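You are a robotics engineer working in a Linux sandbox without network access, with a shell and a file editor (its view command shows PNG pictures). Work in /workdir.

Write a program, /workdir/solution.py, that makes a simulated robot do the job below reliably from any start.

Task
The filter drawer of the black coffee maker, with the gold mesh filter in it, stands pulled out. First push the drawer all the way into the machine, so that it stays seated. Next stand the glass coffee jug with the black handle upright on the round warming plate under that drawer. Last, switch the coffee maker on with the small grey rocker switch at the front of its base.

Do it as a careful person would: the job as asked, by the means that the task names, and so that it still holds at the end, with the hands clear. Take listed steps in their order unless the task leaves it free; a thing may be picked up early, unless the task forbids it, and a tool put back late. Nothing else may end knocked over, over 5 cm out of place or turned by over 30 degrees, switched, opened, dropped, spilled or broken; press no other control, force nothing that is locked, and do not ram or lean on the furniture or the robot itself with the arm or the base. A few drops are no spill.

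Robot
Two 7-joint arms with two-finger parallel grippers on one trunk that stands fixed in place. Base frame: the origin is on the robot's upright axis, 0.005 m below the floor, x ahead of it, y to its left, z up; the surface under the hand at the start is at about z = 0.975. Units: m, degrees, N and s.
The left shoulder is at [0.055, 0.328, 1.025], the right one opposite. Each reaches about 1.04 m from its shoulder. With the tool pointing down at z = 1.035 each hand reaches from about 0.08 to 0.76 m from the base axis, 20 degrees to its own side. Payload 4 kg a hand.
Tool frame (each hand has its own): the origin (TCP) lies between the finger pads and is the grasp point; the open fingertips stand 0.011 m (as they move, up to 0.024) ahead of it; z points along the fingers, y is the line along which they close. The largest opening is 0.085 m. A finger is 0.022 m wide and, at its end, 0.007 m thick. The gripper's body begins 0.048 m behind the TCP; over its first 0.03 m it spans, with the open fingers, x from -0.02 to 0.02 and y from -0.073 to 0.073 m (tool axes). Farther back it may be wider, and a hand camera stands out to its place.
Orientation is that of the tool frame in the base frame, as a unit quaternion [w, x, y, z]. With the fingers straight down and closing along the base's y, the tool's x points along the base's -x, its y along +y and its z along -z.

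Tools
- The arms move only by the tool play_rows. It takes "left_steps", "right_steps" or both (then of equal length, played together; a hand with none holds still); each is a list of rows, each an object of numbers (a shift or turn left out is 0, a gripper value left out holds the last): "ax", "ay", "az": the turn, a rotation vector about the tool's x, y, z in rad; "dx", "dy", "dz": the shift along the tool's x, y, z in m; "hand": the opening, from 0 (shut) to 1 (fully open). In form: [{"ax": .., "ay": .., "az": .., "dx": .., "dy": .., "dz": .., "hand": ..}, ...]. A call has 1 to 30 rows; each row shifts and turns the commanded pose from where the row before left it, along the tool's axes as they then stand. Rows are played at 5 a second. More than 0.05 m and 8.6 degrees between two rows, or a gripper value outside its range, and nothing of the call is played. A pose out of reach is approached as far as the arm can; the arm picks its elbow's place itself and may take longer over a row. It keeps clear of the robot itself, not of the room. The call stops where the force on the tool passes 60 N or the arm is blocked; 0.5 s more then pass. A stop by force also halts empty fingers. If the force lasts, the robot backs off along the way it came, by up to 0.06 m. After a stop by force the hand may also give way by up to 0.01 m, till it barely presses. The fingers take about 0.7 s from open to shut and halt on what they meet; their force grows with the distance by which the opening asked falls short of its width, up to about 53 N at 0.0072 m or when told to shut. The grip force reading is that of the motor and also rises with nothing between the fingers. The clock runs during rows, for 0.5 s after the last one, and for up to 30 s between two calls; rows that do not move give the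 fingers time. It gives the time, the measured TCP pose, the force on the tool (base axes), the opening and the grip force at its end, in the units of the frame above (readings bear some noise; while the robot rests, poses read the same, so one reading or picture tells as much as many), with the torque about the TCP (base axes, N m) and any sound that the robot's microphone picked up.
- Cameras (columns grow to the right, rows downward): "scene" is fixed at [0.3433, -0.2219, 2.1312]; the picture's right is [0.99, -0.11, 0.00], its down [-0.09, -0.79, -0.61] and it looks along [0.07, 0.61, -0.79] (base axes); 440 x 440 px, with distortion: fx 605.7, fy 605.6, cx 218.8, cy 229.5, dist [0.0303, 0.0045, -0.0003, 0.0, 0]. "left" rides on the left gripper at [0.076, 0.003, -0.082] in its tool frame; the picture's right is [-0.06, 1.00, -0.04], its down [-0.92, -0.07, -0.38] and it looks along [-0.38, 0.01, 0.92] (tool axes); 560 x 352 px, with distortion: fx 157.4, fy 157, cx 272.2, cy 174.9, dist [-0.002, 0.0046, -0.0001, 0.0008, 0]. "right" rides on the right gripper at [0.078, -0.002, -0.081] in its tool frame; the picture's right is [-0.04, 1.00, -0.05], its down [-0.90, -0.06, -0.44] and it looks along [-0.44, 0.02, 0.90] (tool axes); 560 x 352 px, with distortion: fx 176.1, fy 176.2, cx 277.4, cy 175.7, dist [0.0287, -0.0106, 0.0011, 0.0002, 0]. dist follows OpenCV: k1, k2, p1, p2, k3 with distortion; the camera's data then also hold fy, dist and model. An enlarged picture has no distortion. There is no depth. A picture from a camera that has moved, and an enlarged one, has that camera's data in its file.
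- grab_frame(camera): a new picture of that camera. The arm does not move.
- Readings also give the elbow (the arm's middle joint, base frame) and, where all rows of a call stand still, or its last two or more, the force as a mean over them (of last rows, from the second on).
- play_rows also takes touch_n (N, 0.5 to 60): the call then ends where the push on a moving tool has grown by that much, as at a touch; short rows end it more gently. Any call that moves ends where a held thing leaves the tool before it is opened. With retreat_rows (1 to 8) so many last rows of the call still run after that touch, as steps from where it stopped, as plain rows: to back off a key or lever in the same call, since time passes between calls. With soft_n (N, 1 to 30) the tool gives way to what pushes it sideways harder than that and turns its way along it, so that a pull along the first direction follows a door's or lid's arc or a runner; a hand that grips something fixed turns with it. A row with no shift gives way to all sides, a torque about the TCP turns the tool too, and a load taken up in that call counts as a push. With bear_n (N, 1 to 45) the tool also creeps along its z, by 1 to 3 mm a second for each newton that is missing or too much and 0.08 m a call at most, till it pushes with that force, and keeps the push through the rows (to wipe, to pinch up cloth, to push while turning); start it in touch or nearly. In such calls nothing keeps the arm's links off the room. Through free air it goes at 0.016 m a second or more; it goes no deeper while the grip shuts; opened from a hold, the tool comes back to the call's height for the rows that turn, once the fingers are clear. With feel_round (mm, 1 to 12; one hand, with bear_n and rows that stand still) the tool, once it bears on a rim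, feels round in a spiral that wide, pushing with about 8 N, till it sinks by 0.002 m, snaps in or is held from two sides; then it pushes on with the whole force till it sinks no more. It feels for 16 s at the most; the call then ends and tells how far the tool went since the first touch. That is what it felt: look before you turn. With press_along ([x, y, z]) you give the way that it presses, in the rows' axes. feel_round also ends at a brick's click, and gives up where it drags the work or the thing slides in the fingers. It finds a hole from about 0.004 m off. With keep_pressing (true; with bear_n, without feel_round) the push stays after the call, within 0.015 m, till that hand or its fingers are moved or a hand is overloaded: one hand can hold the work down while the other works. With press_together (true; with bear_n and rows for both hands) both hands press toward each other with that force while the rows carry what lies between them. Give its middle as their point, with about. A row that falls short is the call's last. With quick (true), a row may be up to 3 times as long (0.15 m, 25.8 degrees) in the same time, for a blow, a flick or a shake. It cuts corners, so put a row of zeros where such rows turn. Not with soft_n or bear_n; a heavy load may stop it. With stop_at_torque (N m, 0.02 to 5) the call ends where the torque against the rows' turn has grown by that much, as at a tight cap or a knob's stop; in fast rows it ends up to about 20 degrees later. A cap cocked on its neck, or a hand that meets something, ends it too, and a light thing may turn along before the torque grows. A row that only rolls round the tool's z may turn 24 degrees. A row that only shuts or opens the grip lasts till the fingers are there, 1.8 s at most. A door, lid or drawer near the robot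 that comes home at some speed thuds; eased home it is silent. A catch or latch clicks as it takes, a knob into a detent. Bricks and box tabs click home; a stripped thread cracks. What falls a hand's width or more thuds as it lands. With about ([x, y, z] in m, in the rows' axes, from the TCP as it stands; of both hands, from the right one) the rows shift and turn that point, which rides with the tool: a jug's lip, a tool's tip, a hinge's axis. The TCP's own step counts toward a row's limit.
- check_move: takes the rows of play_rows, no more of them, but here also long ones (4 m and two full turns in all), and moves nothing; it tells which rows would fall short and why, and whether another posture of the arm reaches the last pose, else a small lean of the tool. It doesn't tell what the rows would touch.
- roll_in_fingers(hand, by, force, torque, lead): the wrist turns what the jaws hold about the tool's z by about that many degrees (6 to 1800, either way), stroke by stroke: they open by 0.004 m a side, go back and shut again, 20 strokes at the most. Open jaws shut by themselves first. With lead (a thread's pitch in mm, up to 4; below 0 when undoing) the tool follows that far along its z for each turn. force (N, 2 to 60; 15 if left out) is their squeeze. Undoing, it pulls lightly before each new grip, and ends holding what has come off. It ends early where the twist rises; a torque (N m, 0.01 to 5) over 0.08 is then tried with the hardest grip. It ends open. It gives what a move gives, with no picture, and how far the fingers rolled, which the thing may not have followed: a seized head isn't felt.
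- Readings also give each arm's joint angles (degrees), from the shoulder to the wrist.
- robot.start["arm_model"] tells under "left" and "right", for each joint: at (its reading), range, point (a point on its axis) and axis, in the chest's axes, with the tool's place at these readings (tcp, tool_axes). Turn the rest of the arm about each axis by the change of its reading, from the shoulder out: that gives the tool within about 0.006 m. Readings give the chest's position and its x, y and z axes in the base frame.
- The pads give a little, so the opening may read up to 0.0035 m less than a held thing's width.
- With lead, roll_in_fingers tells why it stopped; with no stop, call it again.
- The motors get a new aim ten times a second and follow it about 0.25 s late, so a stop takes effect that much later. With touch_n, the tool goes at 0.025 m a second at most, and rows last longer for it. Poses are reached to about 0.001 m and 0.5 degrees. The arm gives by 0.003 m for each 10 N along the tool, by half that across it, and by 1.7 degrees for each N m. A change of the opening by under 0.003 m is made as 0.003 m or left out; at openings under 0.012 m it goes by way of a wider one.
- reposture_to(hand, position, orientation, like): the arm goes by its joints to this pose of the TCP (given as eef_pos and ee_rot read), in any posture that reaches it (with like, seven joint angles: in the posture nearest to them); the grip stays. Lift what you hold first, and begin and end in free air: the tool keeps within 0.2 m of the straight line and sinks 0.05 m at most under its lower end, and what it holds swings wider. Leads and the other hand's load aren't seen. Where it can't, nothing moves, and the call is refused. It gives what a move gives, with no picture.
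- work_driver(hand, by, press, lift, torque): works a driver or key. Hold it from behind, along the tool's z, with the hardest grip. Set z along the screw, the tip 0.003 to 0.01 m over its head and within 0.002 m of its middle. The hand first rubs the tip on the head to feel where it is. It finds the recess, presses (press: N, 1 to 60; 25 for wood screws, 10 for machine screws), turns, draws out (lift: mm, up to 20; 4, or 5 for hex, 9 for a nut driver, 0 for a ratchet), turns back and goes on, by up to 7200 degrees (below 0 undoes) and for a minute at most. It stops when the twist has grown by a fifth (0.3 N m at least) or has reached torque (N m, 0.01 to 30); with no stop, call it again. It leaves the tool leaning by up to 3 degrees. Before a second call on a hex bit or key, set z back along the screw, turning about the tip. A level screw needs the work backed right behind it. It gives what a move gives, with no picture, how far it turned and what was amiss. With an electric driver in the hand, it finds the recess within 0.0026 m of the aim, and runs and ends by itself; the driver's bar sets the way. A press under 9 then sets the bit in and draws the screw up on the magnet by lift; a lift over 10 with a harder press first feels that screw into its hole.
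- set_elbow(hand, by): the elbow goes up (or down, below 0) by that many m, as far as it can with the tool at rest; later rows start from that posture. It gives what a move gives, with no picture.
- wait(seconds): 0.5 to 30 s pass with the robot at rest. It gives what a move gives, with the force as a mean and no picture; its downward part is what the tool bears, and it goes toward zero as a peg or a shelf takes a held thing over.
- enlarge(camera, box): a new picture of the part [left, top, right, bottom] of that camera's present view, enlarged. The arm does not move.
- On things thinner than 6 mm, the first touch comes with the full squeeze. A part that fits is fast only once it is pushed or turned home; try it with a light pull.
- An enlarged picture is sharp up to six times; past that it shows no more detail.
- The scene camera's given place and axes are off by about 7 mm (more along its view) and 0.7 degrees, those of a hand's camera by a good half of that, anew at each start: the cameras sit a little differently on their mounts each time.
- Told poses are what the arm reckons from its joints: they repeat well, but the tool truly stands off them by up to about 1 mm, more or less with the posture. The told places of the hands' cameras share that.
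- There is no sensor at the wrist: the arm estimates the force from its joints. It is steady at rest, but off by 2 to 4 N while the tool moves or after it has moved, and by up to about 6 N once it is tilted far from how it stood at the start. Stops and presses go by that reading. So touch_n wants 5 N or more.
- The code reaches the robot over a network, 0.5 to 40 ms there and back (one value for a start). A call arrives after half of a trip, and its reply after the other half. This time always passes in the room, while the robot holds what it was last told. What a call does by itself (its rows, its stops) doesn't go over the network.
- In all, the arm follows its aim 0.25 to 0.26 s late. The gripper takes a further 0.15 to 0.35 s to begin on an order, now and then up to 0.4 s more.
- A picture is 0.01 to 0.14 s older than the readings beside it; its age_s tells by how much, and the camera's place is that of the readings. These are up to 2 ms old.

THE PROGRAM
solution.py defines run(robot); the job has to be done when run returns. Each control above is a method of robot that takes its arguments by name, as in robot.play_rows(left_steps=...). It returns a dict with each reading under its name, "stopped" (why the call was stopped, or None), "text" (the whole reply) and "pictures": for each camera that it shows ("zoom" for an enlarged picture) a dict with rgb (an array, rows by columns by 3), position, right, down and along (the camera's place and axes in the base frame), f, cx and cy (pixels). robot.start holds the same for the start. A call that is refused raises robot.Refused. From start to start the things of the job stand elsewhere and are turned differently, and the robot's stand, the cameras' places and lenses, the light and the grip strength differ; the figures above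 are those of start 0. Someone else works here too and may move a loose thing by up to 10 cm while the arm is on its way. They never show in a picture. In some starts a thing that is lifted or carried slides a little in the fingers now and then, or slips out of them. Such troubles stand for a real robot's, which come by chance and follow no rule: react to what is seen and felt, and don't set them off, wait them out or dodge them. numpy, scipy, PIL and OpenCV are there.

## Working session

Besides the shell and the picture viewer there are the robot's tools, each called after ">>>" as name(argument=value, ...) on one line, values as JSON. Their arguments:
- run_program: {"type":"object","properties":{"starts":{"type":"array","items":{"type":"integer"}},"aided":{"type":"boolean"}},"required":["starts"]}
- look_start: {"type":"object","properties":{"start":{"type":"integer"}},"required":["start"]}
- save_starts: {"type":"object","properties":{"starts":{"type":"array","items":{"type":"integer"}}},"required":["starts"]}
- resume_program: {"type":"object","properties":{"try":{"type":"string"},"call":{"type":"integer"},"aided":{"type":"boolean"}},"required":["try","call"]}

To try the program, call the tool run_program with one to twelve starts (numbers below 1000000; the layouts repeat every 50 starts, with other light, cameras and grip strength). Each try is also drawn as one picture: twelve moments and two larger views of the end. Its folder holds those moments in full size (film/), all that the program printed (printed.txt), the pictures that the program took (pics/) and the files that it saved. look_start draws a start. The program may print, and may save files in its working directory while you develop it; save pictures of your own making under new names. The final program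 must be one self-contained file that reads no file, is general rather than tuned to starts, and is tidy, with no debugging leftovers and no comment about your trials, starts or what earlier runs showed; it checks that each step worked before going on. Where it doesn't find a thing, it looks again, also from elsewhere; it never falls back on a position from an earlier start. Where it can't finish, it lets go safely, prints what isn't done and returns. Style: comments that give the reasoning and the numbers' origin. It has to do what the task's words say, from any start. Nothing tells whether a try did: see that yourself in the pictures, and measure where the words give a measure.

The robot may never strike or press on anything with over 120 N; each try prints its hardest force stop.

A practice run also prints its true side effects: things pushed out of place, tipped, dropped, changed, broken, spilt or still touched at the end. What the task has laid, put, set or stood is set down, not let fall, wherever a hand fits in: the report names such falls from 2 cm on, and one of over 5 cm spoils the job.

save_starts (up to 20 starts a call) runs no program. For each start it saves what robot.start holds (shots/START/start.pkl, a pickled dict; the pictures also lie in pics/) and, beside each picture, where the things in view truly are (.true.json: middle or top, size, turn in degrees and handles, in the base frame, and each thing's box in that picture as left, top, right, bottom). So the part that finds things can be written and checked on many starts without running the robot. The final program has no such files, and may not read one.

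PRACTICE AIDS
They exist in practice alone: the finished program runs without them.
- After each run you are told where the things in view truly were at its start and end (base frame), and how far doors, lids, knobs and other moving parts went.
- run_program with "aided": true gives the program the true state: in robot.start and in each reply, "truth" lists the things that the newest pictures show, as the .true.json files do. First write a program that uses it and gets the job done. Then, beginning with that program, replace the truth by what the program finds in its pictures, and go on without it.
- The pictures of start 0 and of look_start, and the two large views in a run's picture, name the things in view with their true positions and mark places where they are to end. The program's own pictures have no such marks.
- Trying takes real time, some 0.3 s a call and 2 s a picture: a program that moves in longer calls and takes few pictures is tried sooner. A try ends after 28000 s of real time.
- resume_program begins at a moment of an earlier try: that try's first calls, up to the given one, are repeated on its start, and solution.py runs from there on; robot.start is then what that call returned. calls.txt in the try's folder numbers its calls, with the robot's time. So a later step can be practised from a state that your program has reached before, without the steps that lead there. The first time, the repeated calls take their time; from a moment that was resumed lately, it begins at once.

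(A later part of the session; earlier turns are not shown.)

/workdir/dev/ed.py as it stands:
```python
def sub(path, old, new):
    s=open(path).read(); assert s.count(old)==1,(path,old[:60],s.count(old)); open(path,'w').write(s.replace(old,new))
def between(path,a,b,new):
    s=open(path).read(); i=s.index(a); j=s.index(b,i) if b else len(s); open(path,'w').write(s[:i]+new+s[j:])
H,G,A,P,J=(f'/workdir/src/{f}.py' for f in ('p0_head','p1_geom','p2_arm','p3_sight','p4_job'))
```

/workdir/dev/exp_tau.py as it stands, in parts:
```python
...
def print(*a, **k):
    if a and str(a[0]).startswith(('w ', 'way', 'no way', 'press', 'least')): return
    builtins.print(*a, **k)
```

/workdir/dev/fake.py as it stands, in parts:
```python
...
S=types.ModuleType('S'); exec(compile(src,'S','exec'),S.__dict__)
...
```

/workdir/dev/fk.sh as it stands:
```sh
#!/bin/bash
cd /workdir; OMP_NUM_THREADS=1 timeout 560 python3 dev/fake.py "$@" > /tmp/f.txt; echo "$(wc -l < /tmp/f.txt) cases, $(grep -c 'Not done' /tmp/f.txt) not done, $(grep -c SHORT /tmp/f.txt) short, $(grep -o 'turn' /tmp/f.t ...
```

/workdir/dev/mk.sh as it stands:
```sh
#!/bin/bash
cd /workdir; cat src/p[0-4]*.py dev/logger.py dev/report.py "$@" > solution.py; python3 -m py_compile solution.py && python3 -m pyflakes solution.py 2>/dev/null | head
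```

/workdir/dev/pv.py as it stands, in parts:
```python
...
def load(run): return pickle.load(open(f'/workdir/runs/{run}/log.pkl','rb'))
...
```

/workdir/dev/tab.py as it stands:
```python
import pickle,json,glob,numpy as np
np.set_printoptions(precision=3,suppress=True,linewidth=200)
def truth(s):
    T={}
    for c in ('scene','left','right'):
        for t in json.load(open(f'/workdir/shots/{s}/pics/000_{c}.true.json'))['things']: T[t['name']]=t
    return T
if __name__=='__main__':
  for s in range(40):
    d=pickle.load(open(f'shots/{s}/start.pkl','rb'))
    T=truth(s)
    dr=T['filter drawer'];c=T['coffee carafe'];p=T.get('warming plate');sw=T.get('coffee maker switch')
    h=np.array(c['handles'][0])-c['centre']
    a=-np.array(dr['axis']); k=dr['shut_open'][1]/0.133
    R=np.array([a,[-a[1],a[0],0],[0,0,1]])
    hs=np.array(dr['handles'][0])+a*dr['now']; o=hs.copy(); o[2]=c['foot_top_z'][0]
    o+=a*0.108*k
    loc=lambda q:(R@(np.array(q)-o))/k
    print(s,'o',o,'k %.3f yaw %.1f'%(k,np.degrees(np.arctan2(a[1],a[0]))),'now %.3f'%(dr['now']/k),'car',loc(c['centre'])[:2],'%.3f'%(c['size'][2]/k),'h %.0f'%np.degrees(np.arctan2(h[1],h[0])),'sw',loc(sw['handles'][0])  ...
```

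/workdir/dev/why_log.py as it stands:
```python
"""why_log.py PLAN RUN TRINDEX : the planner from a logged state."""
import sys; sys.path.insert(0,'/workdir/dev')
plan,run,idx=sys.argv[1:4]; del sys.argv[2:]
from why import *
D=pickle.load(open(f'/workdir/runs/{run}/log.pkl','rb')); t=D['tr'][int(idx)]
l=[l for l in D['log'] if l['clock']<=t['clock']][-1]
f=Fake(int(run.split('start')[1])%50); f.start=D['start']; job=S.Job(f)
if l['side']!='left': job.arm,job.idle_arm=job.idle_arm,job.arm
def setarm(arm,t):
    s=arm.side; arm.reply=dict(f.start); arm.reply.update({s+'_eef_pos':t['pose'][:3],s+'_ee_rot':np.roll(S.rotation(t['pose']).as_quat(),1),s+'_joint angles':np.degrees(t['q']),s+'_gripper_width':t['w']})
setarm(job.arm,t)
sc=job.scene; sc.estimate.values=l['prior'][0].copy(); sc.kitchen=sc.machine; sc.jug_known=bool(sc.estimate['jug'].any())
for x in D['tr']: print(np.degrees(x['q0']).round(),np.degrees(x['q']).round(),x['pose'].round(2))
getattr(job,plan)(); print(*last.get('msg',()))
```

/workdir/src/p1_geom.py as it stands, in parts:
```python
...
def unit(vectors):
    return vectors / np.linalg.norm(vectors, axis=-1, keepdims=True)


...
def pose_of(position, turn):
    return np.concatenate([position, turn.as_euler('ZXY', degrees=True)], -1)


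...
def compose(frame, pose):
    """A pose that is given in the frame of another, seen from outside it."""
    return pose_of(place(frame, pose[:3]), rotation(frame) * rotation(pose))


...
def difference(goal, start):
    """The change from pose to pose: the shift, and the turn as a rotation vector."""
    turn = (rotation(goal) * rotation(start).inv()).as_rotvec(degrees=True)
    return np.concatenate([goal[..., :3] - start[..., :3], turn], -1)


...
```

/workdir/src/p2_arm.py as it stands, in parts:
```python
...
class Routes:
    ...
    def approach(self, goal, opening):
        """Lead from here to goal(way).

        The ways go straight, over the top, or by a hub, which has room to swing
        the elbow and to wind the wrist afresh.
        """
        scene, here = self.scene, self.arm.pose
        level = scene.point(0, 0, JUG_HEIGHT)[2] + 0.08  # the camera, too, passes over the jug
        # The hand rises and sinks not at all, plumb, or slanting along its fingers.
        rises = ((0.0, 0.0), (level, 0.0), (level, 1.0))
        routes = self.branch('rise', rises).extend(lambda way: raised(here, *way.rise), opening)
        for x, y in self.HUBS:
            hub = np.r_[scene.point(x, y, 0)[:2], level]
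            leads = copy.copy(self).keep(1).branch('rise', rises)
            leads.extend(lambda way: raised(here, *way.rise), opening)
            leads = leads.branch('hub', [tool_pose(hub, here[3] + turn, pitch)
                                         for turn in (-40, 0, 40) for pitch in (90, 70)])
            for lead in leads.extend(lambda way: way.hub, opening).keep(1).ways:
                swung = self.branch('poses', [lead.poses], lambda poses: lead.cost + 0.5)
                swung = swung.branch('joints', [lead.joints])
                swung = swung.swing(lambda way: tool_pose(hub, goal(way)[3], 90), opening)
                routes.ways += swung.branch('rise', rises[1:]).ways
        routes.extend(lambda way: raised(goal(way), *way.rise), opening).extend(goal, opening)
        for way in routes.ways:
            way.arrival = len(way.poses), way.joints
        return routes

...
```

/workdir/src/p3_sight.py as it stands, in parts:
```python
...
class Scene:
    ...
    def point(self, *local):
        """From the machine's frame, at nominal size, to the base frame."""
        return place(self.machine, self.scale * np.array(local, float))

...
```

```bash
cd /workdir && dev/fk.sh $(for n in $(seq 1 30); do echo 37:$n:j; done); OMP_NUM_THREADS=1 python3 dev/why.py plan_switching 37:7
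```

```text
30 cases, 4 not done, 11 short, 53 turns
== 37:4:j L37 jug [-0.209 -0.047] -167 3s -0.005 push10/20 c2.1 n12; SHORT [[ 29.  58.  59.   2.  -4.  74. 132.]] | place180 c1.9 ; sq c1.2 ; 
== 37:6:j L37 jug [-0.232 -0.008] 105 4s -0.009 push20/30 c1.7 n15; SHORT [[ 24.  55.  51.   2. -13.  75. 145.]] | - - turn25 c8.3 ; - turn50 c11.5 n9; place180 c2.9 ; sq c1.1 n14; 
== 37:7:j L37 jug [-0.219 -0.053] 117 4s -0.01 push30/30 c2.3 n9; SHORT [[ 21.  54.  46.   2. -19.  70. 155.]] | - - turn28 c7.8 n18; - turn50 c13.1 n9; place210 c3.0 n20; - ND(the hand has no way to the switch). | 
== 37:8:j L37 jug [-0.191  0.025] -43 2s 0.013 push30/30 c2.3 n9; - - - - ND(the hand has no way to take the jug). | 
== 37:9:j L37 jug [-0.258 -0.001] 18 6s -0.009 push10/20 c2.1 n12; SHORT [[ 28.  58.  61.   2.  -6.  73. 132.]] | - - - turn52 c10.1 n19; - - turn60 c8.9 n8; - turn50 c9.0 n3; place210 c2.2 ; sq c2.1 n7; 
== 37:10:j L37 jug [-0.244 -0.051] 2 5s -0.023 push10/20 c2.1 n12; SHORT [[ 28.  59.  61.   2.  -7.  73. 133.]] | - - - turn68 c12.2 n3; - - turn60 c12.1 n3; - turn50 c10.6 n9; place210 c2.2 ; sq c4.7 n4; 
== 37:12:j L37 jug [-0.317 -0.014] -54 5s 0.01 push30/30 c2.3 n9; SHORT [[ 21.  54.  45.   2. -17.  70. 154.]] | - - turn-46 c10.6 n6; - - turn-15 c5.6 ; - turn-35 c3.4 n6; place210 c2.0 ; sq c4.8 n5; 
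== 37:13:j L37 jug [-0.217  0.047] 147 2s -0.002 push30/30 c2.3 n9; - - - - ND(the hand has no way to take the jug). | 
== 37:22:j L37 jug [-0.29 -0.01] -170 2s -0.012 push10/20 c2.1 n12; SHORT [[ 28.  59.  60.   2.  -6.  73. 133.]] | place210 c2.0 ; sq c1.1 n15; 
== 37:23:j L37 jug [-0.199 -0.004] 100 4s -0.01 push30/30 c2.3 n9; SHORT [[ 21.  54.  45.   2. -18.  70. 155.]] | - - turn45 c10.8 n12; - turn50 c11.6 n9; place210 c3.0 ; - ND(the hand has no way to the switch). | 
== 37:24:j L37 jug [-0.21  -0.015] -33 5s -0.003 push10/20 c2.1 n12; SHORT [[ 28.  59.  60.   2.  -5.  73. 131.]] | - - - turn-37 c8.7 n15; - - turn-45 c8.7 n9; - turn-35 c5.3 n10; place210 c2.0 ; sq c1.6 ; 
== 37:25:j L37 jug [-0.173 -0.026] -59 4s -0.019 push20/30 c1.7 n15; SHORT [[ 24.  54.  52.   2. -15.  75. 147.]] | - - turn-41 c10.5 n12; - turn-50 c8.9 n15; place210 c3.1 ; sq c1.1 n19; 
== 37:26:j L37 jug [-0.2    0.042] -113 3s -0.013 push10/20 c2.1 n12; SHORT [[ 29.  58.  60.   2.  -5.  74. 133.]] | - turn-37 c11.2 n9; place210 c2.3 ; sq c1.6 ; 
== 37:7 L37 jug [-0.349  0.013] -106 3s 0.01 push30/30 c2.3 n9; SHORT [[ 21.  54.  46.   2. -19.  70. 155.]] | - turn-44 c12.9 n6; place210 c2.3 ; - Not done: switch the coffee maker on (the hand has no way to the switch). | 
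 [-0.  0.] -150 k 1.00 [  0.984  -0.228   0.986 -39.747] [  9.  55. -62.  18.  70.  85. 152.] [ -0.162  -0.057   0.174  35.      0.    145.   ] 
   extend@approach:518 795->530 reach/(4,):265
   extend@approach:522 3->2 reach/(4,):1
   extend@approach:525 12->0 reach/(4,):11 reach/(7,):1
   extend@approach:522 3->2 reach/(4,):1
   extend@approach:525 12->6 reach/(4,):3 reach/(7,):2 reach/(4, 6):1
   extend@approach:530 530->55 reach/(4,):340 elbow/potlid:57 reach/(7,):46 reach/(4, 7):28 camera/potlid:3 module/potlid:1
   extend@approach:530 55->46 elbow/potlid:7 camera/potlid:2
   extend@plan_switching:1576 46->0 elbow/potlid:42 knuckle/JUG:4
```

```bash
cd /workdir && cp -r src dev/src_bak_tidy1 && python3 - <<'EOF'
import sys; sys.path.insert(0,'dev')
from ed import *
sub(A,"""        for x, y in self.HUBS:
            hub = np.r_[scene.point(x, y, 0)[:2], level]
""","""        for x, y in self.HUBS:
            # Up to 0.45 m from the shoulder the elbow is still well bent, and has a choice.
            shoulder, spot = self.arm.points[1, :2], scene.point(x, y, 0)[:2]
            beyond = max(np.linalg.norm(spot - shoulder) - 0.45, 0.0)
            hub = np.r_[spot - beyond * unit(spot - shoulder), level]
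""")
EOF
ALL=1 python3 dev/why_log.py plan_pushing 041_start87 4 | tail -14;  dev/fk.sh $(for n in $(seq 1 30); do echo 37:$n:j; done) | grep -v 'SHORT.*sq c'
```

```text
[ -42.    2.  -42.   92.  -23.   33. -150.] [ -21.   14.  -34.   60.    4.   63. -174.] [  0.66  -0.26   1.31  15.04  -0.02 134.94]
[ -21.   14.  -34.   60.    4.   63. -174.] [ -21.   14.  -34.   60.    4.   63. -174.] [  0.66  -0.26   1.31  15.    -0.13 134.95]
push30/30s c4.2 ; [-0.904 -0.438] 40 k 1.00 [  0.979  -0.241   0.975 -39.694] [ -42.    2.  -42.   92.  -24.   33. -150.] [ -0.252  -0.248   0.282  55.068  -0.074 123.26 ] 
   extend@approach:518 48->48 
   extend@approach:525 3->3 
   extend@approach:528 18->9 reach/(7,):9
   swing@approach:531 80->80 
   extend@approach:525 3->3 
   extend@approach:528 18->9 reach/(7,):9
   swing@approach:531 48->48 
   extend@approach:533 304->60 reach/(1, 6):68 reach/(4,):54 reach/(7,):48 reach/(6,):34 reach/(1,):28 wristj/idle:10
   extend@approach:533 60->60 
   extend@plan_pushing:1321 60->60 
   extend@plan_pushing:1323 60->30 reach/(4,):30
30 cases, 2 not done, 11 short, 54 turns
== 37:7:j L37 jug [-0.219 -0.053] 117 9s -0.01 push30/30 c2.3 ; SHORT [[ 21.  54.  46.   2. -19.  70. 155.]] | - - turn28 c7.8 ; - turn50 c13.1 ; place210 c3.0 ; sqs c3.6 ; 
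== 37:8:j L37 jug [-0.191  0.025] -43 3s 0.013 push30/30 c2.3 ; - - - - ND(the hand has no way to take the jug). | 
== 37:10:j L37 jug [-0.244 -0.051] 2 12s -0.023 push10/20 c2.1 ; SHORT [[ 28.  59.  61.   2.  -7.  73. 133.]] | - - - turn68 c12.2 n11; - - turn60 c12.1 n11; - turn50 c10.6 ; place210 c2.2 ; sqs c3.1 ; 
== 37:13:j L37 jug [-0.217  0.047] 147 3s -0.002 push30/30 c2.3 ; - - - - ND(the hand has no way to take the jug). | 
== 37:23:j L37 jug [-0.199 -0.004] 100 10s -0.01 push30/30 c2.3 ; SHORT [[ 21.  54.  45.   2. -18.  70. 155.]] | - - turn45 c10.8 ; - turn50 c11.6 ; place210 c3.0 ; sqs c3.6 ; 
```

```bash
cd /workdir && dev/mk.sh
```

```text
(no output)
```

>>> run_program(starts=[87,137,187,237], aided=true)

```text
start 87: the program ran to its end; ended at 211 s after 158 calls; force stops 0; side effects: none; picture: runs/042_start87/film.png
truly, at the start (base frame, m): filter drawer middle [0.858, -0.139, 1.232], slid to 0.1277 (shut 0.0, open 0.133); coffee carafe middle [0.695, -0.018, 1.051], turned -55.0 degrees; warming plate top [0.976, -0.236, 1.019], turned -129.0 degrees; coffee maker switch middle [0.902, -0.176, 0.997], turned to -12.0 degrees (shut -12.0, open 12.0); floral pot lid middle [0.608, -0.328, 1.084], turned -129.0 degrees; baking sheet middle [0.53, -0.447, 1.018], turned -128.0 degrees; baking sheet middle [0.533, -0.444, 1.005], turned -129.0 degrees; baking sheet middle [0.535, -0.441, 0.993], turned -131.0 degrees; glass turntable plate middle [0.466, -0.526, 1.048], turned -129.0 degrees; glass turntable plate middle [0.468, -0.523, 1.037], turned -129.0 degrees; drying mat middle [0.537, -0.479, 0.979], turned -129.0 degrees; little wooden sign middle [0.838, -0.482, 1.071], turned -129.0 degrees; water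 tank middle [0.9, -0.333, 1.12], turned -129.0 degrees; balled-up oven mitt middle [0.78, -0.611, 1.021]; towel drawer middle [0.696, -0.239, 0.766], slid to 0.0 (shut 0.0, open 0.404); dishwasher start button middle [0.265, -0.414, 0.778], slid to -0.0 (shut 0.0, open 0.003)
truly, at the end (base frame, m): filter drawer middle [0.956, -0.22, 1.232], slid to 0.0 (shut 0.0, open 0.133); coffee carafe middle [0.952, -0.232, 1.093], turned -99.0 degrees; coffee maker switch middle [0.902, -0.175, 0.998], turned to 11.2 degrees (shut -12.0, open 12.0); floral pot lid middle [0.608, -0.328, 1.084], turned -129.0 degrees; water tank middle [0.899, -0.333, 1.12], turned -129.0 degrees; mug middle [0.766, -0.477, 1.458], turned -178.0 degrees; coffee maker middle [0.979, -0.288, 1.157], turned -129.0 degrees
truly, parts that move: filter drawer slides from 0 (shut) to 133 (open) mm: 127.7 at the start, -0 to 127.7 on the way, 0 at the end; coffee maker switch turns from -12 (shut) to 12 (open) degrees: -12 at the start, -12 to 11.2 on the way, 11.2 at the end; towel drawer slides from 0 (shut) to 404 (open) mm: 0 at the start, 0 to 0 on the way, 0 at the end; dishwasher start button slides from 0 (shut) to 3 (open) mm: -0 at the start, -0 to -0 on the way, -0 at the end
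swing M78 127/127; swing M80 5,-2,-0,-0.5,k-0 127/127; swing M86 127/127; M89 -0/0; FJ!32 672,145; 
 place 210 14mm p45 c6.0; R82 -11/-12; 
 sq c0.1 w25 32 137 120; R86 12/11; M87 -0/0;

start 137: the program ran to its end; ended at 444 s after 423 calls; force stops 0; side effects: none; picture: runs/042_start137/film.png
truly, at the start (base frame, m): filter drawer middle [0.858, -0.139, 1.232], slid to 0.1277 (shut 0.0, open 0.133); coffee carafe middle [0.695, -0.018, 1.051], turned -55.0 degrees; coffee maker switch middle [0.902, -0.176, 0.997], turned to -12.0 degrees (shut -12.0, open 12.0); floral pot lid middle [0.608, -0.328, 1.084], turned -129.0 degrees; baking sheet middle [0.53, -0.447, 1.018], turned -128.0 degrees; baking sheet middle [0.533, -0.444, 1.005], turned -129.0 degrees; baking sheet middle [0.535, -0.441, 0.993], turned -131.0 degrees; glass turntable plate middle [0.466, -0.526, 1.048], turned -129.0 degrees; glass turntable plate middle [0.468, -0.523, 1.037], turned -129.0 degrees; drying mat middle [0.537, -0.479, 0.979], turned -129.0 degrees; little wooden sign middle [0.838, -0.482, 1.071], turned -129.0 degrees; water tank middle [0.9, -0.333, 1.12], turned -129.0 degrees; balled-up oven mitt middle [0.78, -0.611, 1.021]; towel drawer middle [0.696, -0.239, 0.766], slid to 0.0 (shut 0.0, open 0.404); dishwasher start button middle [0.265, -0.414, 0.778], slid to -0.0 (shut 0.0, open 0.003); mesh coffee filter middle [0.875, -0.153, 1.248], turned -129.0 degrees
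truly, at the end (base frame, m): filter drawer middle [0.969, -0.219, 1.232], slid to 0.0 (shut 0.0, open 0.133); coffee carafe middle [0.966, -0.233, 1.093], turned -102.0 degrees; coffee maker switch middle [0.917, -0.172, 0.998], turned to 12.0 degrees (shut -12.0, open 12.0); floral pot lid middle [0.608, -0.328, 1.084], turned -129.0 degrees; mesh coffee filter middle [0.986, -0.235, 1.248], turned -132.0 degrees; water tank middle [0.907, -0.332, 1.12], turned -132.0 degrees; coffee maker middle [0.987, -0.288, 1.157], turned -132.0 degrees
truly, parts that move: filter drawer slides from 0 (shut) to 133 (open) mm: 127.7 at the start, -0 to 127.7 on the way, 0 at the end; coffee maker switch turns from -12 (shut) to 12 (open) degrees: -12 at the start, -12 to 12 on the way, 12 at the end; towel drawer slides from 0 (shut) to 404 (open) mm: 0 at the start, 0 to 0 on the way, 0 at the end; dishwasher start button slides from 0 (shut) to 3 (open) mm: -0 at the start, -0 to -0 on the way, -0 at the end
swing M77 125/127; swing M80 7,3,1,-0.2,k-0 128/127; swing M85 127/127; STOP stopped in row 1 (right hand): the arm was blocked; the comm; Beginning anew: stopped in row 1 (right hand): the arm was blocked; the commanded pose is now the measured one
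M84 94/95; STOP stopped in row 1 (right hand): the arm was blocked; the comm; STOP stopped in row 1 (right hand): the arm was blocked; the comm; STOP stopped in row 1 (right hand): the arm was blocked; the comm; Beginning anew: stopped in row 1 (right hand): the arm was blocked; the commanded pose is now the measured one
M83 32/32; STOP stopped in row 1 (right hand): the arm was blocked; the comm; STOP stopped in row 1 (right hand): the arm was blocked; the comm; STOP stopped in row 1 (right hand): the arm was blocked; the comm; STOP stopped in row 1 (right hand): the arm was blocked; the comm; STOP stopped in row 1 (right hand): the arm was blocked; the comm; STOP stopped in row 1 (right hand): the arm was blocked; the comm; STOP stopped in row 1 (right hand): the arm was blocked; the comm; STOP stopped in row 1 (right hand): the arm was blocked; the comm; STOP stopped in row 1 (right hand): the arm was blocked; the comm; M88 -0/0; FJ70; 
 place 210 14mm p45 c6.8; J91 5,-0; H90 5,0; R80 -12/-12; 
 sq c0.1 w25 32 137 120; R80 7/7; 
 sq c0.1 w25 32 137 120; R83 12/12; M86 -3/0;

start 187: the program ran to its end; ended at 351 s after 273 calls; force stops 0; side effects: none; picture: runs/042_start187/film.png
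truly, at the start (base frame, m): filter drawer middle [0.858, -0.139, 1.232], slid to 0.1277 (shut 0.0, open 0.133); coffee carafe middle [0.695, -0.018, 1.051], turned -55.0 degrees; warming plate top [0.976, -0.236, 1.019], turned -129.0 degrees; coffee maker switch middle [0.902, -0.176, 0.997], turned to -12.0 degrees (shut -12.0, open 12.0); baking sheet middle [0.53, -0.447, 1.018], turned -128.0 degrees; glass turntable plate middle [0.466, -0.526, 1.048], turned -129.0 degrees; glass turntable plate middle [0.468, -0.523, 1.037], turned -129.0 degrees; baking sheet middle [0.533, -0.444, 1.005], turned -129.0 degrees; baking sheet middle [0.535, -0.441, 0.993], turned -131.0 degrees; floral pot lid middle [0.608, -0.328, 1.084], turned -129.0 degrees; drying mat middle [0.537, -0.479, 0.979], turned -129.0 degrees; dishwasher latch middle [0.165, -0.58, 0.856], slid to 0.0 (shut 0.0, open 0.059)
truly, at the end (base frame, m): filter drawer middle [0.956, -0.22, 1.232], slid to 0.0 (shut 0.0, open 0.133); coffee carafe middle [0.952, -0.233, 1.093], turned -100.0 degrees; coffee maker switch middle [0.902, -0.176, 0.998], turned to 12.0 degrees (shut -12.0, open 12.0); floral pot lid middle [0.608, -0.328, 1.084], turned -129.0 degrees; water tank middle [0.899, -0.333, 1.12], turned -129.0 degrees; coffee maker middle [0.978, -0.288, 1.157], turned -130.0 degrees
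truly, parts that move: filter drawer slides from 0 (shut) to 133 (open) mm: 127.7 at the start, -0 to 127.7 on the way, 0 at the end; coffee maker switch turns from -12 (shut) to 12 (open) degrees: -12 at the start, -12 to 12 on the way, 12 at the end; dishwasher latch slides from 0 (shut) to 59 (open) mm: 0 at the start, 0 to 0 on the way, 0 at the end; towel drawer slides from 0 (shut) to 404 (open) mm: 0 at the start, 0 to 0 on the way, 0 at the end
swing M73 5,3,4,0.2,k3 124/127; M80 7,2,1,-0.2,k1 128/127; M91 128/127; STOP stopped in row 1 (right hand): the arm was blocked; the comm; Beginning anew: stopped in row 1 (right hand): the arm was blocked; the commanded pose is now the measured one
- M89 1/-0; FJ!59 672,145; - 
 turn -45 7mm p45 c11.4; J!100 93,-1; Beginning anew: the jug has been moved
J!100 94,-1; FJ!65 94,-1; - - 
 turn -25 14mm p70 c7.2; swing H89 9,-0; - 
 turn -21 7mm p45 c10.4; swing 
 place 210 14mm p45 c2.6; R85 -11/-12; 
 sq c0.0 w26 32 143 110; R84 -10/-12; 
 sq c0.0 w26 32 143 110; R84 13/12; M91 -1/0;

start 237: the program ran to its end; ended at 270 s after 224 calls; force stops 0; side effects: none; picture: runs/042_start237/film.png
truly, at the start (base frame, m): filter drawer middle [0.858, -0.139, 1.232], slid to 0.1277 (shut 0.0, open 0.133); coffee carafe middle [0.695, -0.018, 1.051], turned -55.0 degrees; warming plate top [0.976, -0.236, 1.019], turned -129.0 degrees; coffee maker switch middle [0.902, -0.176, 0.997], turned to -12.0 degrees (shut -12.0, open 12.0); baking sheet middle [0.53, -0.447, 1.018], turned -128.0 degrees; glass turntable plate middle [0.466, -0.526, 1.048], turned -129.0 degrees; glass turntable plate middle [0.468, -0.523, 1.037], turned -129.0 degrees; baking sheet middle [0.533, -0.444, 1.005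], turned -129.0 degrees; baking sheet middle [0.535, -0.441, 0.993], turned -131.0 degrees; floral pot lid middle [0.608, -0.328, 1.084], turned -129.0 degrees; drying mat middle [0.537, -0.479, 0.979], turned -129.0 degrees; dishwasher latch middle [0.165, -0.58, 0.856], slid to 0.0 (shut 0.0, open 0.059)
truly, at the end (base frame, m): filter drawer middle [0.959, -0.22, 1.232], slid to 0.0 (shut 0.0, open 0.133); coffee carafe middle [0.953, -0.231, 1.093], turned -100.0 degrees; coffee maker switch middle [0.905, -0.175, 0.998], turned to 12.0 degrees (shut -12.0, open 12.0); floral pot lid middle [0.608, -0.328, 1.084], turned -129.0 degrees; water tank middle [0.901, -0.332, 1.12], turned -130.0 degrees; coffee maker middle [0.98, -0.288, 1.157], turned -130.0 degrees
truly, parts that move: filter drawer slides from 0 (shut) to 133 (open) mm: 127.7 at the start, -0 to 127.7 on the way, 0 at the end; coffee maker switch turns from -12 (shut) to 12 (open) degrees: -12 at the start, -12 to 12 on the way, 12 at the end; dishwasher latch slides from 0 (shut) to 59 (open) mm: 0 at the start, 0 to 0 on the way, 0 at the end; towel drawer slides from 0 (shut) to 404 (open) mm: 0 at the start, 0 to 0 on the way, 0 at the end
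swing M85 111/127; M79 9,2,2,-0.3,k3 128/127; M89 127/127; M90 -0/-0; - 
 turn -45 7mm p45 c10.5; H71 5,-12; H71 5,-13; J!91; - 
 turn -13 14mm p55 c2.5; 
 place 210 14mm p30 c2.0; R82 -11/-12; 
 sq c0.7 w25 24 137 120; R78 12/12; M89 -0/0;
```

```bash
cd /workdir && cat dev/tr.py; cat > /tmp/t2.py <<'EOF'
import sys,pickle,numpy as np
sys.path.insert(0,'/workdir/dev')
np.set_printoptions(precision=1,suppress=True,linewidth=220)
D=pickle.load(open(f'/workdir/runs/{sys.argv[1]}/log.pkl','rb'))
prev=0
for i,t in enumerate(D['tr']):
    dt=t['clock']-prev; prev=t['clock']
    if not int(sys.argv[2])<=i<int(sys.argv[3]): continue
    r=t['rows'][0] if t['rows'] else {}
    print(i,'dt%.1f'%dt,np.degrees(t['q']).round().astype(int),'d',(1e3*(t['pose']-t['pose0'])[:3]).round(1),'ask%.1f'%(1e3*np.linalg.norm([r.get(k,0) for k in('dx','dy','dz')])),'F',t['F'].round().astype(int),'dr',round(1e3*t['T'].get('filter drawer',{}).get('now',-1)))
EOF
python3 /tmp/t2.py 042_start137 5 62
```

```text
from pv import *
D=load(sys.argv[1]); m,k,*_=true_state(D['log'][3]['T']); R=S.rotation(m).inv(); np.set_printoptions(precision=1)
for i,t in list(enumerate(D['tr']))[int(sys.argv[2]):int(sys.argv[3]) if len(sys.argv)>3 else None:int(sys.argv[4]) if len(sys.argv)>4 else 1]:
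    c=S.place(S.inverse(m),S.place(t['pose'],(-0.011,0,S.tip_reach(t['w']))))/k*1000
    T=t['T']; sw=T.get('coffee maker switch',{})
    print(i,len(t['rows']),*c.round().astype(int),'g%.0f w%.1f'%(t.get('gf',0),t['w']*1e3),'F',*R.apply(-t['F']).round(1),'d',T.get('filter drawer',{}).get('now'),sw.get('now'),*((S.place(S.inverse(m),sw['pivot'])/k*1000).round().astype(int) if sw else ''),t['heard'] or '')
5 dt18.4 [ 32  25  -2  40  33  83 137] d [190.7   9.2 109.7] ask27.5 F [ 2 -2  0] dr 128
6 dt1.2 [ 32  25  -2  40  33  82 137] d [-0.4 -0.1 -0.1] ask0.0 F [ 2 -2  1] dr 128
7 dt4.4 [ 32  25  -2  40  33  82 137] d [ 0.1  0.  -0.1] ask0.0 F [ 2 -1  1] dr 128
8 dt2.1 [ 36  27   3  51  43  59 129] d [75.3 42.  -6.7] ask28.9 F [ 1 -1  0] dr 128
9 dt3.6 [ 33  32   2  47  41  56 130] d [ 42.8  -4.9 -24.2] ask25.1 F [ 1 -1  1] dr 128
10 dt1.1 [ 32  33   2  46  41  56 130] d [ 8.8 -2.  -6.4] ask3.6 F [ 1 -2  2] dr 128
11 dt0.7 [ 32  34   2  45  41  56 131] d [ 1.3 -0.5  0. ] ask4.0 F [-3  1  0] dr 128
12 dt0.8 [ 32  33   2  46  41  56 130] d [-0.2  0.2 -0.4] ask2.4 F [-1  0  2] dr 128
13 dt0.7 [ 32  33   2  47  41  55 130] d [ 0.1  0.4 -1.4] ask1.5 F [-1  2  3] dr 128
14 dt0.7 [ 32  33   2  47  41  55 130] d [ 0.1  0.  -1.2] ask1.4 F [-2  2  3] dr 128
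15 dt0.7 [ 32  33   2  47  41  55 129] d [ 0.   0.1 -1. ] ask1.3 F [-2  2  4] dr 128
16 dt0.7 [ 32  33   2  47  41  55 130] d [ 0.9 -0.4  0.2] ask4.0 F [-6  2  4] dr 128
17 dt0.8 [ 32  33   2  48  42  54 129] d [ 0.1  0.  -1. ] ask5.0 F [-3  3  8] dr 128
18 dt0.7 [ 32  33   2  49  42  53 128] d [ 0.  -0.1 -0.3] ask3.9 F [-2  4 11] dr 128
19 dt0.7 [ 32  33   3  49  42  53 128] d [ 0.   0.  -0.1] ask2.7 F [-1  4 13] dr 128
20 dt0.7 [ 32  32   3  50  42  53 128] d [ 0.  -0.1 -0.1] ask1.9 F [-1  4 15] dr 128
21 dt0.8 [ 32  32   3  50  42  52 128] d [0. 0. 0.] ask1.2 F [-1  4 16] dr 128
22 dt0.7 [ 32  32   3  50  42  52 128] d [ 1.  -0.9 -0.1] ask4.0 F [-5  6 15] dr 126
23 dt0.7 [ 32  32   3  50  42  52 128] d [ 0.2 -0.2  0. ] ask2.7 F [-5  5 16] dr 126
24 dt0.7 [ 32  32   3  50  42  52 127] d [ 0.   0.  -0.1] ask2.1 F [-4  5 18] dr 126
25 dt0.7 [ 32  32   3  50  42  51 127] d [ 0.1  0.  -0.1] ask1.4 F [-4  5 19] dr 126
26 dt0.8 [ 32  32   3  51  43  51 127] d [ 0.  -0.1  0. ] ask1.1 F [-3  6 20] dr 126
27 dt0.7 [ 31  32   3  50  42  51 127] d [ 2.4 -2.  -0.1] ask4.0 F [-6  5 21] dr 123
28 dt0.7 [ 31  32   3  50  42  51 128] d [ 2.6 -2.2  0. ] ask4.0 F [-5  5 20] dr 120
29 dt0.7 [ 30  33   2  50  42  51 128] d [ 2.7 -2.1  0.1] ask4.0 F [-7  7 20] dr 116
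30 dt0.8 [ 30  33   2  50  42  50 128] d [0.1 0.  0. ] ask2.8 F [-6  7 22] dr 116
31 dt0.7 [ 30  32   3  50  42  50 128] d [ 0.  -0.1 -0.1] ask2.1 F [-6  7 23] dr 116
32 dt0.7 [ 30  32   3  51  42  50 128] d [ 0.  -0.1  0. ] ask1.5 F [-5  7 25] dr 116
33 dt0.7 [ 30  33   2  50  42  50 128] d [ 2.6 -2.2  0. ] ask4.0 F [-5  6 25] dr 112
34 dt0.7 [ 30  33   2  50  42  50 128] d [ 2.8 -2.4 -0.1] ask4.0 F [-3  8 26] dr 109
35 dt0.8 [ 29  33   2  50  42  49 129] d [ 2.8 -2.3 -0.3] ask4.0 F [-4  6 25] dr 105
36 dt0.7 [ 29  33   2  49  41  49 129] d [ 3.3 -2.6  0.3] ask4.0 F [-4  6 24] dr 101
37 dt0.7 [ 28  34   2  48  41  49 130] d [ 3.5 -2.7 -0.1] ask4.0 F [-4  7 24] dr 97
38 dt0.7 [ 28  34   2  49  41  49 130] d [ 0.2 -0.2  0. ] ask1.9 F [-4  8 25] dr 97
39 dt0.7 [ 28  34   2  49  41  49 130] d [0. 0. 0.] ask1.2 F [-3  7 26] dr 97
40 dt1.3 [ 28  34   2  48  41  49 130] d [ 2.4 -2.2  0.2] ask4.0 F [-1  0  1] dr 93
41 dt2.5 [ 32  24  -3  42  34  82 136] d [-160.2  -12.8   41.9] ask28.0 F [1 0 1] dr 95
42 dt2.1 [ 32  24  -3  42  34  82 136] d [ 0.   0.  -0.1] ask0.0 F [1 0 0] dr 95
43 dt4.4 [ 32  24  -3  42  34  82 136] d [ 0.  -0.1  0. ] ask0.0 F [1 0 0] dr 95
44 dt2.3 [ 44  41  11  38  57  72 110] d [101.1  41.  -15.9] ask27.8 F [ 2 -1  1] dr 95
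45 dt2.8 [ 39  44  10  36  56  68 112] d [ 42.4 -24.2 -18.2] ask26.0 F [1 1 2] dr 95
46 dt1.2 [ 38  45  10  34  55  68 112] d [ 7.6 -3.1 -1.8] ask3.3 F [-1  2  1] dr 95
47 dt0.7 [ 38  45  10  34  55  68 112] d [ 0.9  0.2 -0.2] ask4.0 F [-6  4  1] dr 95
48 dt0.7 [ 38  44  10  35  56  67 112] d [-0.2 -0.1 -1.6] ask5.0 F [-5  4  4] dr 95
49 dt0.7 [ 39  44  11  37  56  66 110] d [ 0.3 -0.2 -4.4] ask5.0 F [-4  3  6] dr 95
50 dt0.7 [ 39  44  11  38  56  66 109] d [ 0.  -0.1 -0.2] ask5.0 F [-2  4 11] dr 95
51 dt0.8 [ 39  44  11  38  57  65 109] d [-0.1 -0.1 -0.1] ask5.0 F [ 0  5 16] dr 95
52 dt0.7 [ 39  44  11  39  57  65 108] d [ 0.  -0.1  0. ] ask3.3 F [-1  4 19] dr 95
53 dt0.7 [ 39  43  11  39  57  65 108] d [-0.1  0.  -0.1] ask2.3 F [ 0  5 22] dr 95
54 dt0.7 [ 39  43  11  39  57  65 108] d [ 0.  -0.1  0. ] ask1.0 F [ 0  5 23] dr 95
55 dt0.8 [ 39  43  11  39  57  65 108] d [ 0.7 -0.2 -0.1] ask4.0 F [-5  6 22] dr 94
56 dt0.7 [ 39  43  11  40  57  64 107] d [ 0.1 -0.1  0. ] ask1.5 F [-3  7 23] dr 94
57 dt0.7 [ 39  43  11  40  57  64 107] d [ 0.   0.  -0.1] ask1.0 F [-3  8 24] dr 94
58 dt0.7 [ 39  43  11  39  57  64 108] d [ 2.5 -2.3 -0.1] ask4.0 F [-3  8 22] dr 91
59 dt0.7 [ 39  44  11  39  57  64 108] d [ 0.5 -0.4  0. ] ask1.2 F [-4  7 24] dr 90
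60 dt0.8 [ 38  44  11  39  57  64 108] d [ 2.2 -1.6  0.2] ask4.0 F [-4  8 24] dr 87
61 dt0.7 [ 38  44  11  39  57  64 108] d [ 0.5 -0.5  0. ] ask1.8 F [-4  8 25] dr 87
```

```bash
cd /workdir && python3 /tmp/t2.py 042_start187 40 75
```

```text
40 dt0.7 [ 39  40  43  41  -3  49 153] d [ 3.2 -2.7 -0.1] ask4.0 F [-3  3  5] dr 60
41 dt1.0 [ 39  40  43  40  -3  49 153] d [ 2.7 -2.4  0. ] ask4.0 F [-4  4  6] dr 57
42 dt0.8 [ 39  40  43  41  -3  49 153] d [ 0.1 -0.2 -0.1] ask1.5 F [-4  4  8] dr 56
43 dt0.7 [ 38  40  42  40  -3  49 154] d [ 3.  -2.3  0.1] ask4.0 F [-4  4  8] dr 53
44 dt0.7 [ 37  41  42  40  -4  49 154] d [ 3.1 -2.6 -0.2] ask4.0 F [-6  4  8] dr 49
45 dt0.7 [ 38  41  42  40  -3  49 154] d [ 0.  -0.1 -0.1] ask3.7 F [-5  4 11] dr 49
46 dt0.8 [ 38  40  42  41  -3  48 154] d [ 0.   0.  -0.1] ask2.8 F [-4  4 13] dr 49
47 dt0.7 [ 38  40  42  41  -3  48 153] d [-0.1  0.  -0.1] ask1.7 F [-3  4 15] dr 49
48 dt0.7 [ 38  41  44  41  -5  48 154] d [ 1.9 -1.7  0.3] ask4.0 F [-4  4 15] dr 46
49 dt0.7 [ 37  41  43  40  -6  48 155] d [ 3.5 -2.8  0. ] ask4.0 F [-4  5 15] dr 42
50 dt0.9 [ 36  41  43  39  -6  48 155] d [ 2.8 -2.2 -0.1] ask4.0 F [-4  5 14] dr 38
51 dt0.7 [ 36  41  43  39  -6  48 155] d [ 0.5 -0.4  0.1] ask1.1 F [-4  4 14] dr 38
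52 dt0.7 [ 36  42  43  38  -6  49 155] d [ 2.8 -2.4  0. ] ask4.0 F [-2  5 14] dr 34
53 dt0.7 [ 35  42  43  38  -6  49 155] d [ 0.2 -0.1  0. ] ask2.5 F [-3  5 12] dr 34
54 dt0.8 [ 35  42  42  37  -6  50 155] d [ 0.3 -0.3  0.1] ask1.5 F [-3  5 11] dr 33
55 dt0.7 [ 35  42  42  37  -6  50 155] d [ 0.6 -0.7  0. ] ask1.1 F [-4  4 10] dr 32
56 dt0.7 [ 34  42  42  36  -6  50 156] d [ 2.5 -2.  -0.1] ask4.0 F [-4  4  9] dr 29
57 dt0.7 [ 34  43  42  35  -7  50 156] d [ 3.  -2.1  0.1] ask4.0 F [-3  4 10] dr 26
58 dt0.8 [ 34  43  42  35  -7  51 156] d [ 0.5 -0.4  0. ] ask1.1 F [-3  4  9] dr 25
59 dt0.7 [ 33  43  41  34  -7  51 156] d [ 3.1 -2.7  0.1] ask4.0 F [-3  3  9] dr 21
60 dt0.7 [ 33  43  41  34  -7  51 156] d [ 0.3 -0.2  0.1] ask1.6 F [-4  3  7] dr 21
61 dt0.7 [ 32  44  41  33  -7  52 156] d [ 3.1 -2.5 -0.1] ask4.0 F [-4  3  7] dr 17
62 dt1.0 [ 31  44  41  32  -7  52 157] d [ 2.5 -2.  -0.1] ask4.0 F [-4  4  7] dr 13
63 dt0.7 [ 30  45  40  31  -8  53 157] d [ 3.4 -3.   0.2] ask4.0 F [-3  4  7] dr 9
64 dt0.7 [ 30  45  40  30  -8  53 157] d [ 2.9 -2.3  0. ] ask4.0 F [-3  3  6] dr 5
65 dt0.8 [ 29  46  40  29  -8  53 157] d [ 2.8 -2.3 -0.1] ask4.0 F [-4  2  6] dr 1
66 dt0.7 [ 28  46  40  28  -8  54 158] d [ 1.4 -1.2  0.3] ask4.0 F [-10   4   5] dr 0
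67 dt0.7 [ 29  45  40  29  -8  52 158] d [-0.1  0.  -0.3] ask5.0 F [-8  4  9] dr 0
68 dt0.7 [ 29  45  40  31  -8  51 158] d [ 0.   0.  -0.2] ask5.0 F [-6  4 14] dr 0
69 dt0.8 [ 30  44  40  32  -8  50 157] d [ 0.  -0.1 -0.2] ask5.0 F [-4  5 18] dr 0
70 dt0.7 [ 30  44  40  33  -7  48 157] d [-0.1  0.  -0.2] ask5.0 F [-2  5 22] dr 0
71 dt0.7 [ 30  44  40  34  -7  48 157] d [-0.1  0.  -0.1] ask4.1 F [ 0  5 25] dr 0
72 dt0.7 [ 31  44  40  35  -7  47 157] d [-0.1  0.   0. ] ask2.7 F [ 0  5 27] dr 0
73 dt0.8 [ 31  44  40  35  -7  46 157] d [0. 0. 0.] ask2.1 F [ 1  5 28] dr 0
74 dt0.7 [ 31  43  40  36  -7  46 157] d [-0.1 -0.1 -0.1] ask1.4 F [ 1  5 30] dr 0
```

```bash
cd /workdir && python3 /tmp/t2.py 042_start187 74 82; echo; python3 /tmp/t2.py 042_start137 62 260 | awk '{split($2,a,"t"); if (a[2]>=1.0 && a[2]<2) {print p; print}; p=$0}' | head -50; grep -h -o 'STOP stopped[^;]*;' runs/0[34]*/printed.txt | sort | uniq -c; grep -l blocked runs/*/printed.txt; sed -n 60,64p runs/042_start137/calls.txt
```

```text
74 dt0.7 [ 31  43  40  36  -7  46 157] d [-0.1 -0.1 -0.1] ask1.4 F [ 1  5 30] dr 0
75 dt1.2 [ 31  43  39  36  -7  46 157] d [ 0.3 -0.2  0.2] ask4.0 F [-5  2  4] dr 0
76 dt2.0 [ 31  44  40  36  -6  46 156] d [ 0.1  4.9 -2.9] ask0.0 F [-4  5  3] dr 0
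77 dt7.5 [ 45  39  38  21  -7 101 143] d [-260.8  128.6  -21. ] ask29.4 F [0 0 2] dr 0
78 dt1.1 [ 45  39  38  21  -7 101 143] d [ 0.2  0.3 -0.1] ask0.0 F [-1  0  1] dr 0
79 dt4.9 [ 45  39  38  21  -7 101 143] d [-0.1 -0.1  0.1] ask0.0 F [-1  0  1] dr 0
80 dt4.5 [  7  24 -32  73  16  42 175] d [ 26.1  55.  -78.9] ask14.3 F [0 0 0] dr 0
81 dt5.0 [ 36  39 -10  19  32 103 135] d [-26.7 -50.5  77.8] ask13.8 F [0 0 1] dr 0

68 dt0.7 [ 37  44  11  39  57  62 108] d [ 2.2 -2.   0.1] ask4.0 F [-3 11 31] dr 73
69 dt1.3 [ 37  44  12  39  57  62 107] d [ 0.3 -0.3  0.1] ask1.5 F [-2  3  2] dr 72
87 dt0.8 [ 37  43  13  43  59  58 103] d [ 0.   0.  -0.1] ask1.8 F [-2 10 30] dr 65
88 dt1.2 [ 37  42  13  44  59  57 102] d [ 0.1 -0.2  0.2] ask1.6 F [-4  1  1] dr 65
100 dt0.7 [37 42 14 46 60 54 99] d [ 3.2 -2.6 -0.2] ask4.0 F [-5  7 19] dr 61
101 dt1.0 [37 42 14 46 61 54 99] d [ 0.  -0.1 -0.1] ask3.5 F [-3  7 23] dr 61
115 dt0.7 [ 34  43  14  44  60  52 100] d [0. 0. 0.] ask1.3 F [-3  9 30] dr 36
116 dt1.2 [ 34  43  14  44  60  52 100] d [ 2.9 -2.2  0. ] ask4.0 F [-3  1  2] dr 32
121 dt2.7 [ 21  40  -4  33  37  57 142] d [ 41.7  -8.5 -26.3] ask25.1 F [ 0 -1  1] dr 32
122 dt1.2 [ 21  41  -4  32  37  56 142] d [ 8.8  0.3 -3.8] ask3.4 F [-1 -1  1] dr 32
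139 dt0.8 [ 20  39  -4  39  38  49 138] d [ 0.1 -0.1 -0.1] ask2.7 F [-4  5 23] dr 28
140 dt1.2 [ 20  39  -4  39  38  48 138] d [ 0.1 -0.1  0. ] ask2.1 F [-3 -1  1] dr 28
153 dt0.7 [ 20  38  -3  44  40  43 135] d [ 1.1 -1.   0. ] ask4.0 F [-6  5 23] dr 26
154 dt1.2 [ 20  37  -3  45  40  42 135] d [ 0.1 -0.1  0.1] ask3.1 F [-3  0  1] dr 26
165 dt0.7 [ 19  36  -1  49  42  37 131] d [ 0.1 -0.2 -0.2] ask4.5 F [-3  5 22] dr 23
166 dt1.3 [ 19  36  -1  49  42  37 131] d [ 0.  -0.1  0.1] ask3.1 F [-1  0  1] dr 23
179 dt0.7 [ 19  35   0  53  44  32 127] d [ 0.4 -0.4 -0.1] ask4.1 F [-5  4 23] dr 20
180 dt1.3 [ 19  35   0  54  44  31 127] d [ 0.1 -0.1  0.1] ask2.9 F [-2  0  2] dr 20
192 dt0.9 [ 20  34   3  56  46  26 123] d [ 0.  -0.1 -0.1] ask5.0 F [-3  4 22] dr 16
193 dt1.2 [ 20  34   3  57  47  26 123] d [ 0.  -0.1  0.1] ask3.7 F [-3  0  2] dr 16
204 dt0.7 [ 21  34   7  60  50  20 117] d [0. 0. 0.] ask3.0 F [-2  4 26] dr 16
205 dt1.2 [ 22  34   7  60  50  20 116] d [0.1 0.1 0.3] ask1.8 F [-2  0  3] dr 16
216 dt0.8 [ 23  34  11  63  53  15 112] d [ 0.   0.  -0.1] ask5.0 F [-5  4 21] dr 13
217 dt1.2 [ 23  34  12  63  53  14 110] d [0.  0.  0.2] ask5.0 F [-5 -1  1] dr 13
231 dt0.7 [ 26  34  19  65  56   8 104] d [ 0.  -0.1  0. ] ask2.4 F [-3  5 25] dr 10
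232 dt1.2 [ 27  34  20  66  56   8 103] d [0.  0.  0.1] ask1.4 F [-2  0  2] dr 10
244 dt0.8 [31 35 30 67 57  2 97] d [ 0.  -0.1  0. ] ask2.6 F [-4  4 27] dr 8
245 dt1.2 [32 35 31 68 57  1 96] d [0.  0.  0.2] ask1.8 F [-2  0  3] dr 8
      1 STOP stopped in row 1 (left hand): the force on the tool changed ;
     14 STOP stopped in row 1 (right hand): the arm was blocked;
      1 STOP stopped in row 2 (left hand): the force on the tool changed ;
      1 STOP stopped in row 3 (left hand): the force on the tool changed ;
      1 STOP stopped in row 3 (left hand): the held thing left the tool;
      5 STOP stopped in row 4 (left hand): the force on the tool changed ;
runs/007_start23/printed.txt
runs/011_start5/printed.txt
runs/012_start27/printed.txt
runs/016_start0/printed.txt
runs/018_start13/printed.txt
runs/022_start37/printed.txt
runs/042_start137/printed.txt
runs/042_start187/printed.txt
60 94.5 s play_rows
61 95.2 s play_rows
62 95.9 s play_rows
63 97.2 s play_rows
64 97.2 s check_move
```

```bash
cd /workdir && cat > dev/lag.py <<'EOF'
"""How far the commanded pose runs ahead of the measured one while bearing down."""
import sys,glob; sys.path.insert(0,'/workdir/dev')
from fake import *
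np.set_printoptions(precision=1)
for p in sorted(glob.glob('/workdir/runs/*/log.pkl')):
    r=p.split('/')[-2]
    if not r.startswith(tuple(sys.argv[1:])): continue
    D=pickle.load(open(p,'rb')); cmd=None; best=(0,); out=[]; Fp=np.zeros(3); prev=None
    for i,t in enumerate(D['tr']):
        if cmd is None or len(t['rows'])>3: cmd=t['pose']; Fp=t['F']; continue
        for row in t['rows']:
            g=lambda *k:[row.get(x,0) for x in k]
            cmd=S.compose(cmd,S.pose_of(g('dx','dy','dz'),S.Rotation.from_rotvec(g('ax','ay','az'))))
        d=S.difference(cmd,t['pose']); e=(round(1e3*np.linalg.norm(d[:3])),round(np.linalg.norm(d[3:]),1),round(t['F'][2]))
        if Fp[2]>15 and t['F'][2]<6 and len(t['rows'])==1: out.append((prev,e[:2])); cmd=t['pose']
        else: best=max(best,e)
        Fp=t['F']; prev=e
    print(r,best,*out)
EOF
python3 dev/lag.py 042 041 040 039 038 022_start37 018_start13 | sed 's/np.float64//g'
```

```text
018_start13 (10, (0.2), 6)
022_start37 (66, (5.5), 24) ((33, (3.1), 25), (35, (3.6))) ((31, (1.6), 25), (33, (1.6))) ((33, (2.8), 25), (35, (3.2))) ((66, (5.5), 24), (67, (5.9)))
038_start22 (143, (49.9), 0)
038_start23 (23, (1.9), 27)
038_start24 (195, (49.9), 3)
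038_start25 (14, (1.0), 22)
038_start26 (21, (1.8), 12)
038_start28 (18, (1.6), 25)
038_start29 (135, (50.0), -1)
038_start30 (102, (50.1), -2)
039_start28 (22, (1.9), 31)
039_start31 (10, (1.5), 16)
039_start32 (197, (49.7), 1)
039_start33 (198, (49.8), -4)
039_start34 (208, (50.0), 0)
039_start35 (28, (2.6), 34)
039_start36 (27, (0.3), 1)
039_start37 (230, (49.8), 0)
040_start15 (20, (1.6), 33)
040_start2 (13, (0.6), 17)
040_start28 (10, (0.8), 1)
040_start32 (197, (49.7), 1)
040_start34 (208, (50.0), 0)
040_start36 (10, (1.0), 15)
040_start38 (23, (1.5), 33)
040_start39 (18, (1.6), 22)
041_start50 (19, (1.8), 29)
041_start51 (186, (50.1), 0)
041_start52 (12, (1.6), 18)
041_start53 (20, (2.0), 12)
041_start54 (14, (0.9), 15)
041_start87 (245, (48.9), 0)
042_start137 (245, (48.8), 2) ((35, (3.1), 26), (35, (3.1))) ((35, (2.7), 31), (37, (2.8))) ((34, (2.7), 30), (36, (3.0))) ((34, (2.7), 30), (35, (2.7))) ((32, (2.9), 23), (34, (3.0))) ((30, (2.5), 23), (33, (2.7))) ((31, (2.7), 22), (34, (2.8))) ((31, (2.6), 23), (34, (2.8))) ((29, (2.3), 22), (32, (2.7))) ((32, (2.4), 26), (34, (2.7))) ((28, (2.1), 21), (33, (2.6))) ((32, (2.3), 25), (33, (2.5))) ((31, (2.2), 27), (33, (2.4)))
042_start187 (230, (49.7), -2) ((36, (3.2), 30), (37, (3.2)))
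042_start237 (230, (49.6), -1)
042_start87 (245, (48.7), 0)
```

```bash
cd /workdir && sed -i 's/e=(round(1e3\*np.linalg.norm(d\[:3\])),round(np.linalg.norm(d\[3:\]),1),round(t\[.F.\]\[2\]))/e=(round(1e3*np.linalg.norm(d[:3])),round(-1e3*d[2]),round(t["F"][2]))/; s/else: best=max(best,e)/elif t["F"][2]>9: best=max(best,e)/' dev/lag.py && python3 dev/lag.py 042 041 040 039 038 037 036 022_start37 | sed 's/np.float64//g' | awk '{split($2,a,"[(,]"); if (a[2]>=21) print}'
```

```text
022_start37 (66, 65, 24) ((33, 33, 25), (35, 35)) ((31, 31, 25), (33, 33)) ((33, 33, 25), (35, 35)) ((66, 65, 24), (67, 67))
036_start13 (29, 27, 28)
036_start27 (33, 32, 34)
036_start7 (34, 33, 35)
037_start19 (25, 24, 30)
038_start23 (23, 22, 27)
038_start26 (21, 20, 12)
039_start28 (22, 20, 31)
039_start32 (21, 20, 27)
039_start35 (28, 27, 34)
039_start37 (33, 33, 14)
040_start38 (23, 22, 33)
041_start51 (26, 25, 38)
042_start137 (35, 34, 32) ((35, 33, 26), (35, 34)) ((35, 34, 31), (37, 36)) ((34, 33, 30), (36, 35)) ((34, 33, 30), (35, 33)) ((32, 31, 23), (34, 33)) ((30, 28, 23), (33, 31)) ((31, 29, 22), (34, 33)) ((31, 30, 23), (34, 33)) ((29, 28, 22), (32, 31)) ((32, 31, 26), (34, 33)) ((28, 27, 21), (33, 32)) ((32, 30, 25), (33, 32)) ((31, 30, 27), (33, 32))
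042_start187 (36, 35, 30) ((36, 35, 30), (37, 36))
042_start237 (26, 24, 15)
```

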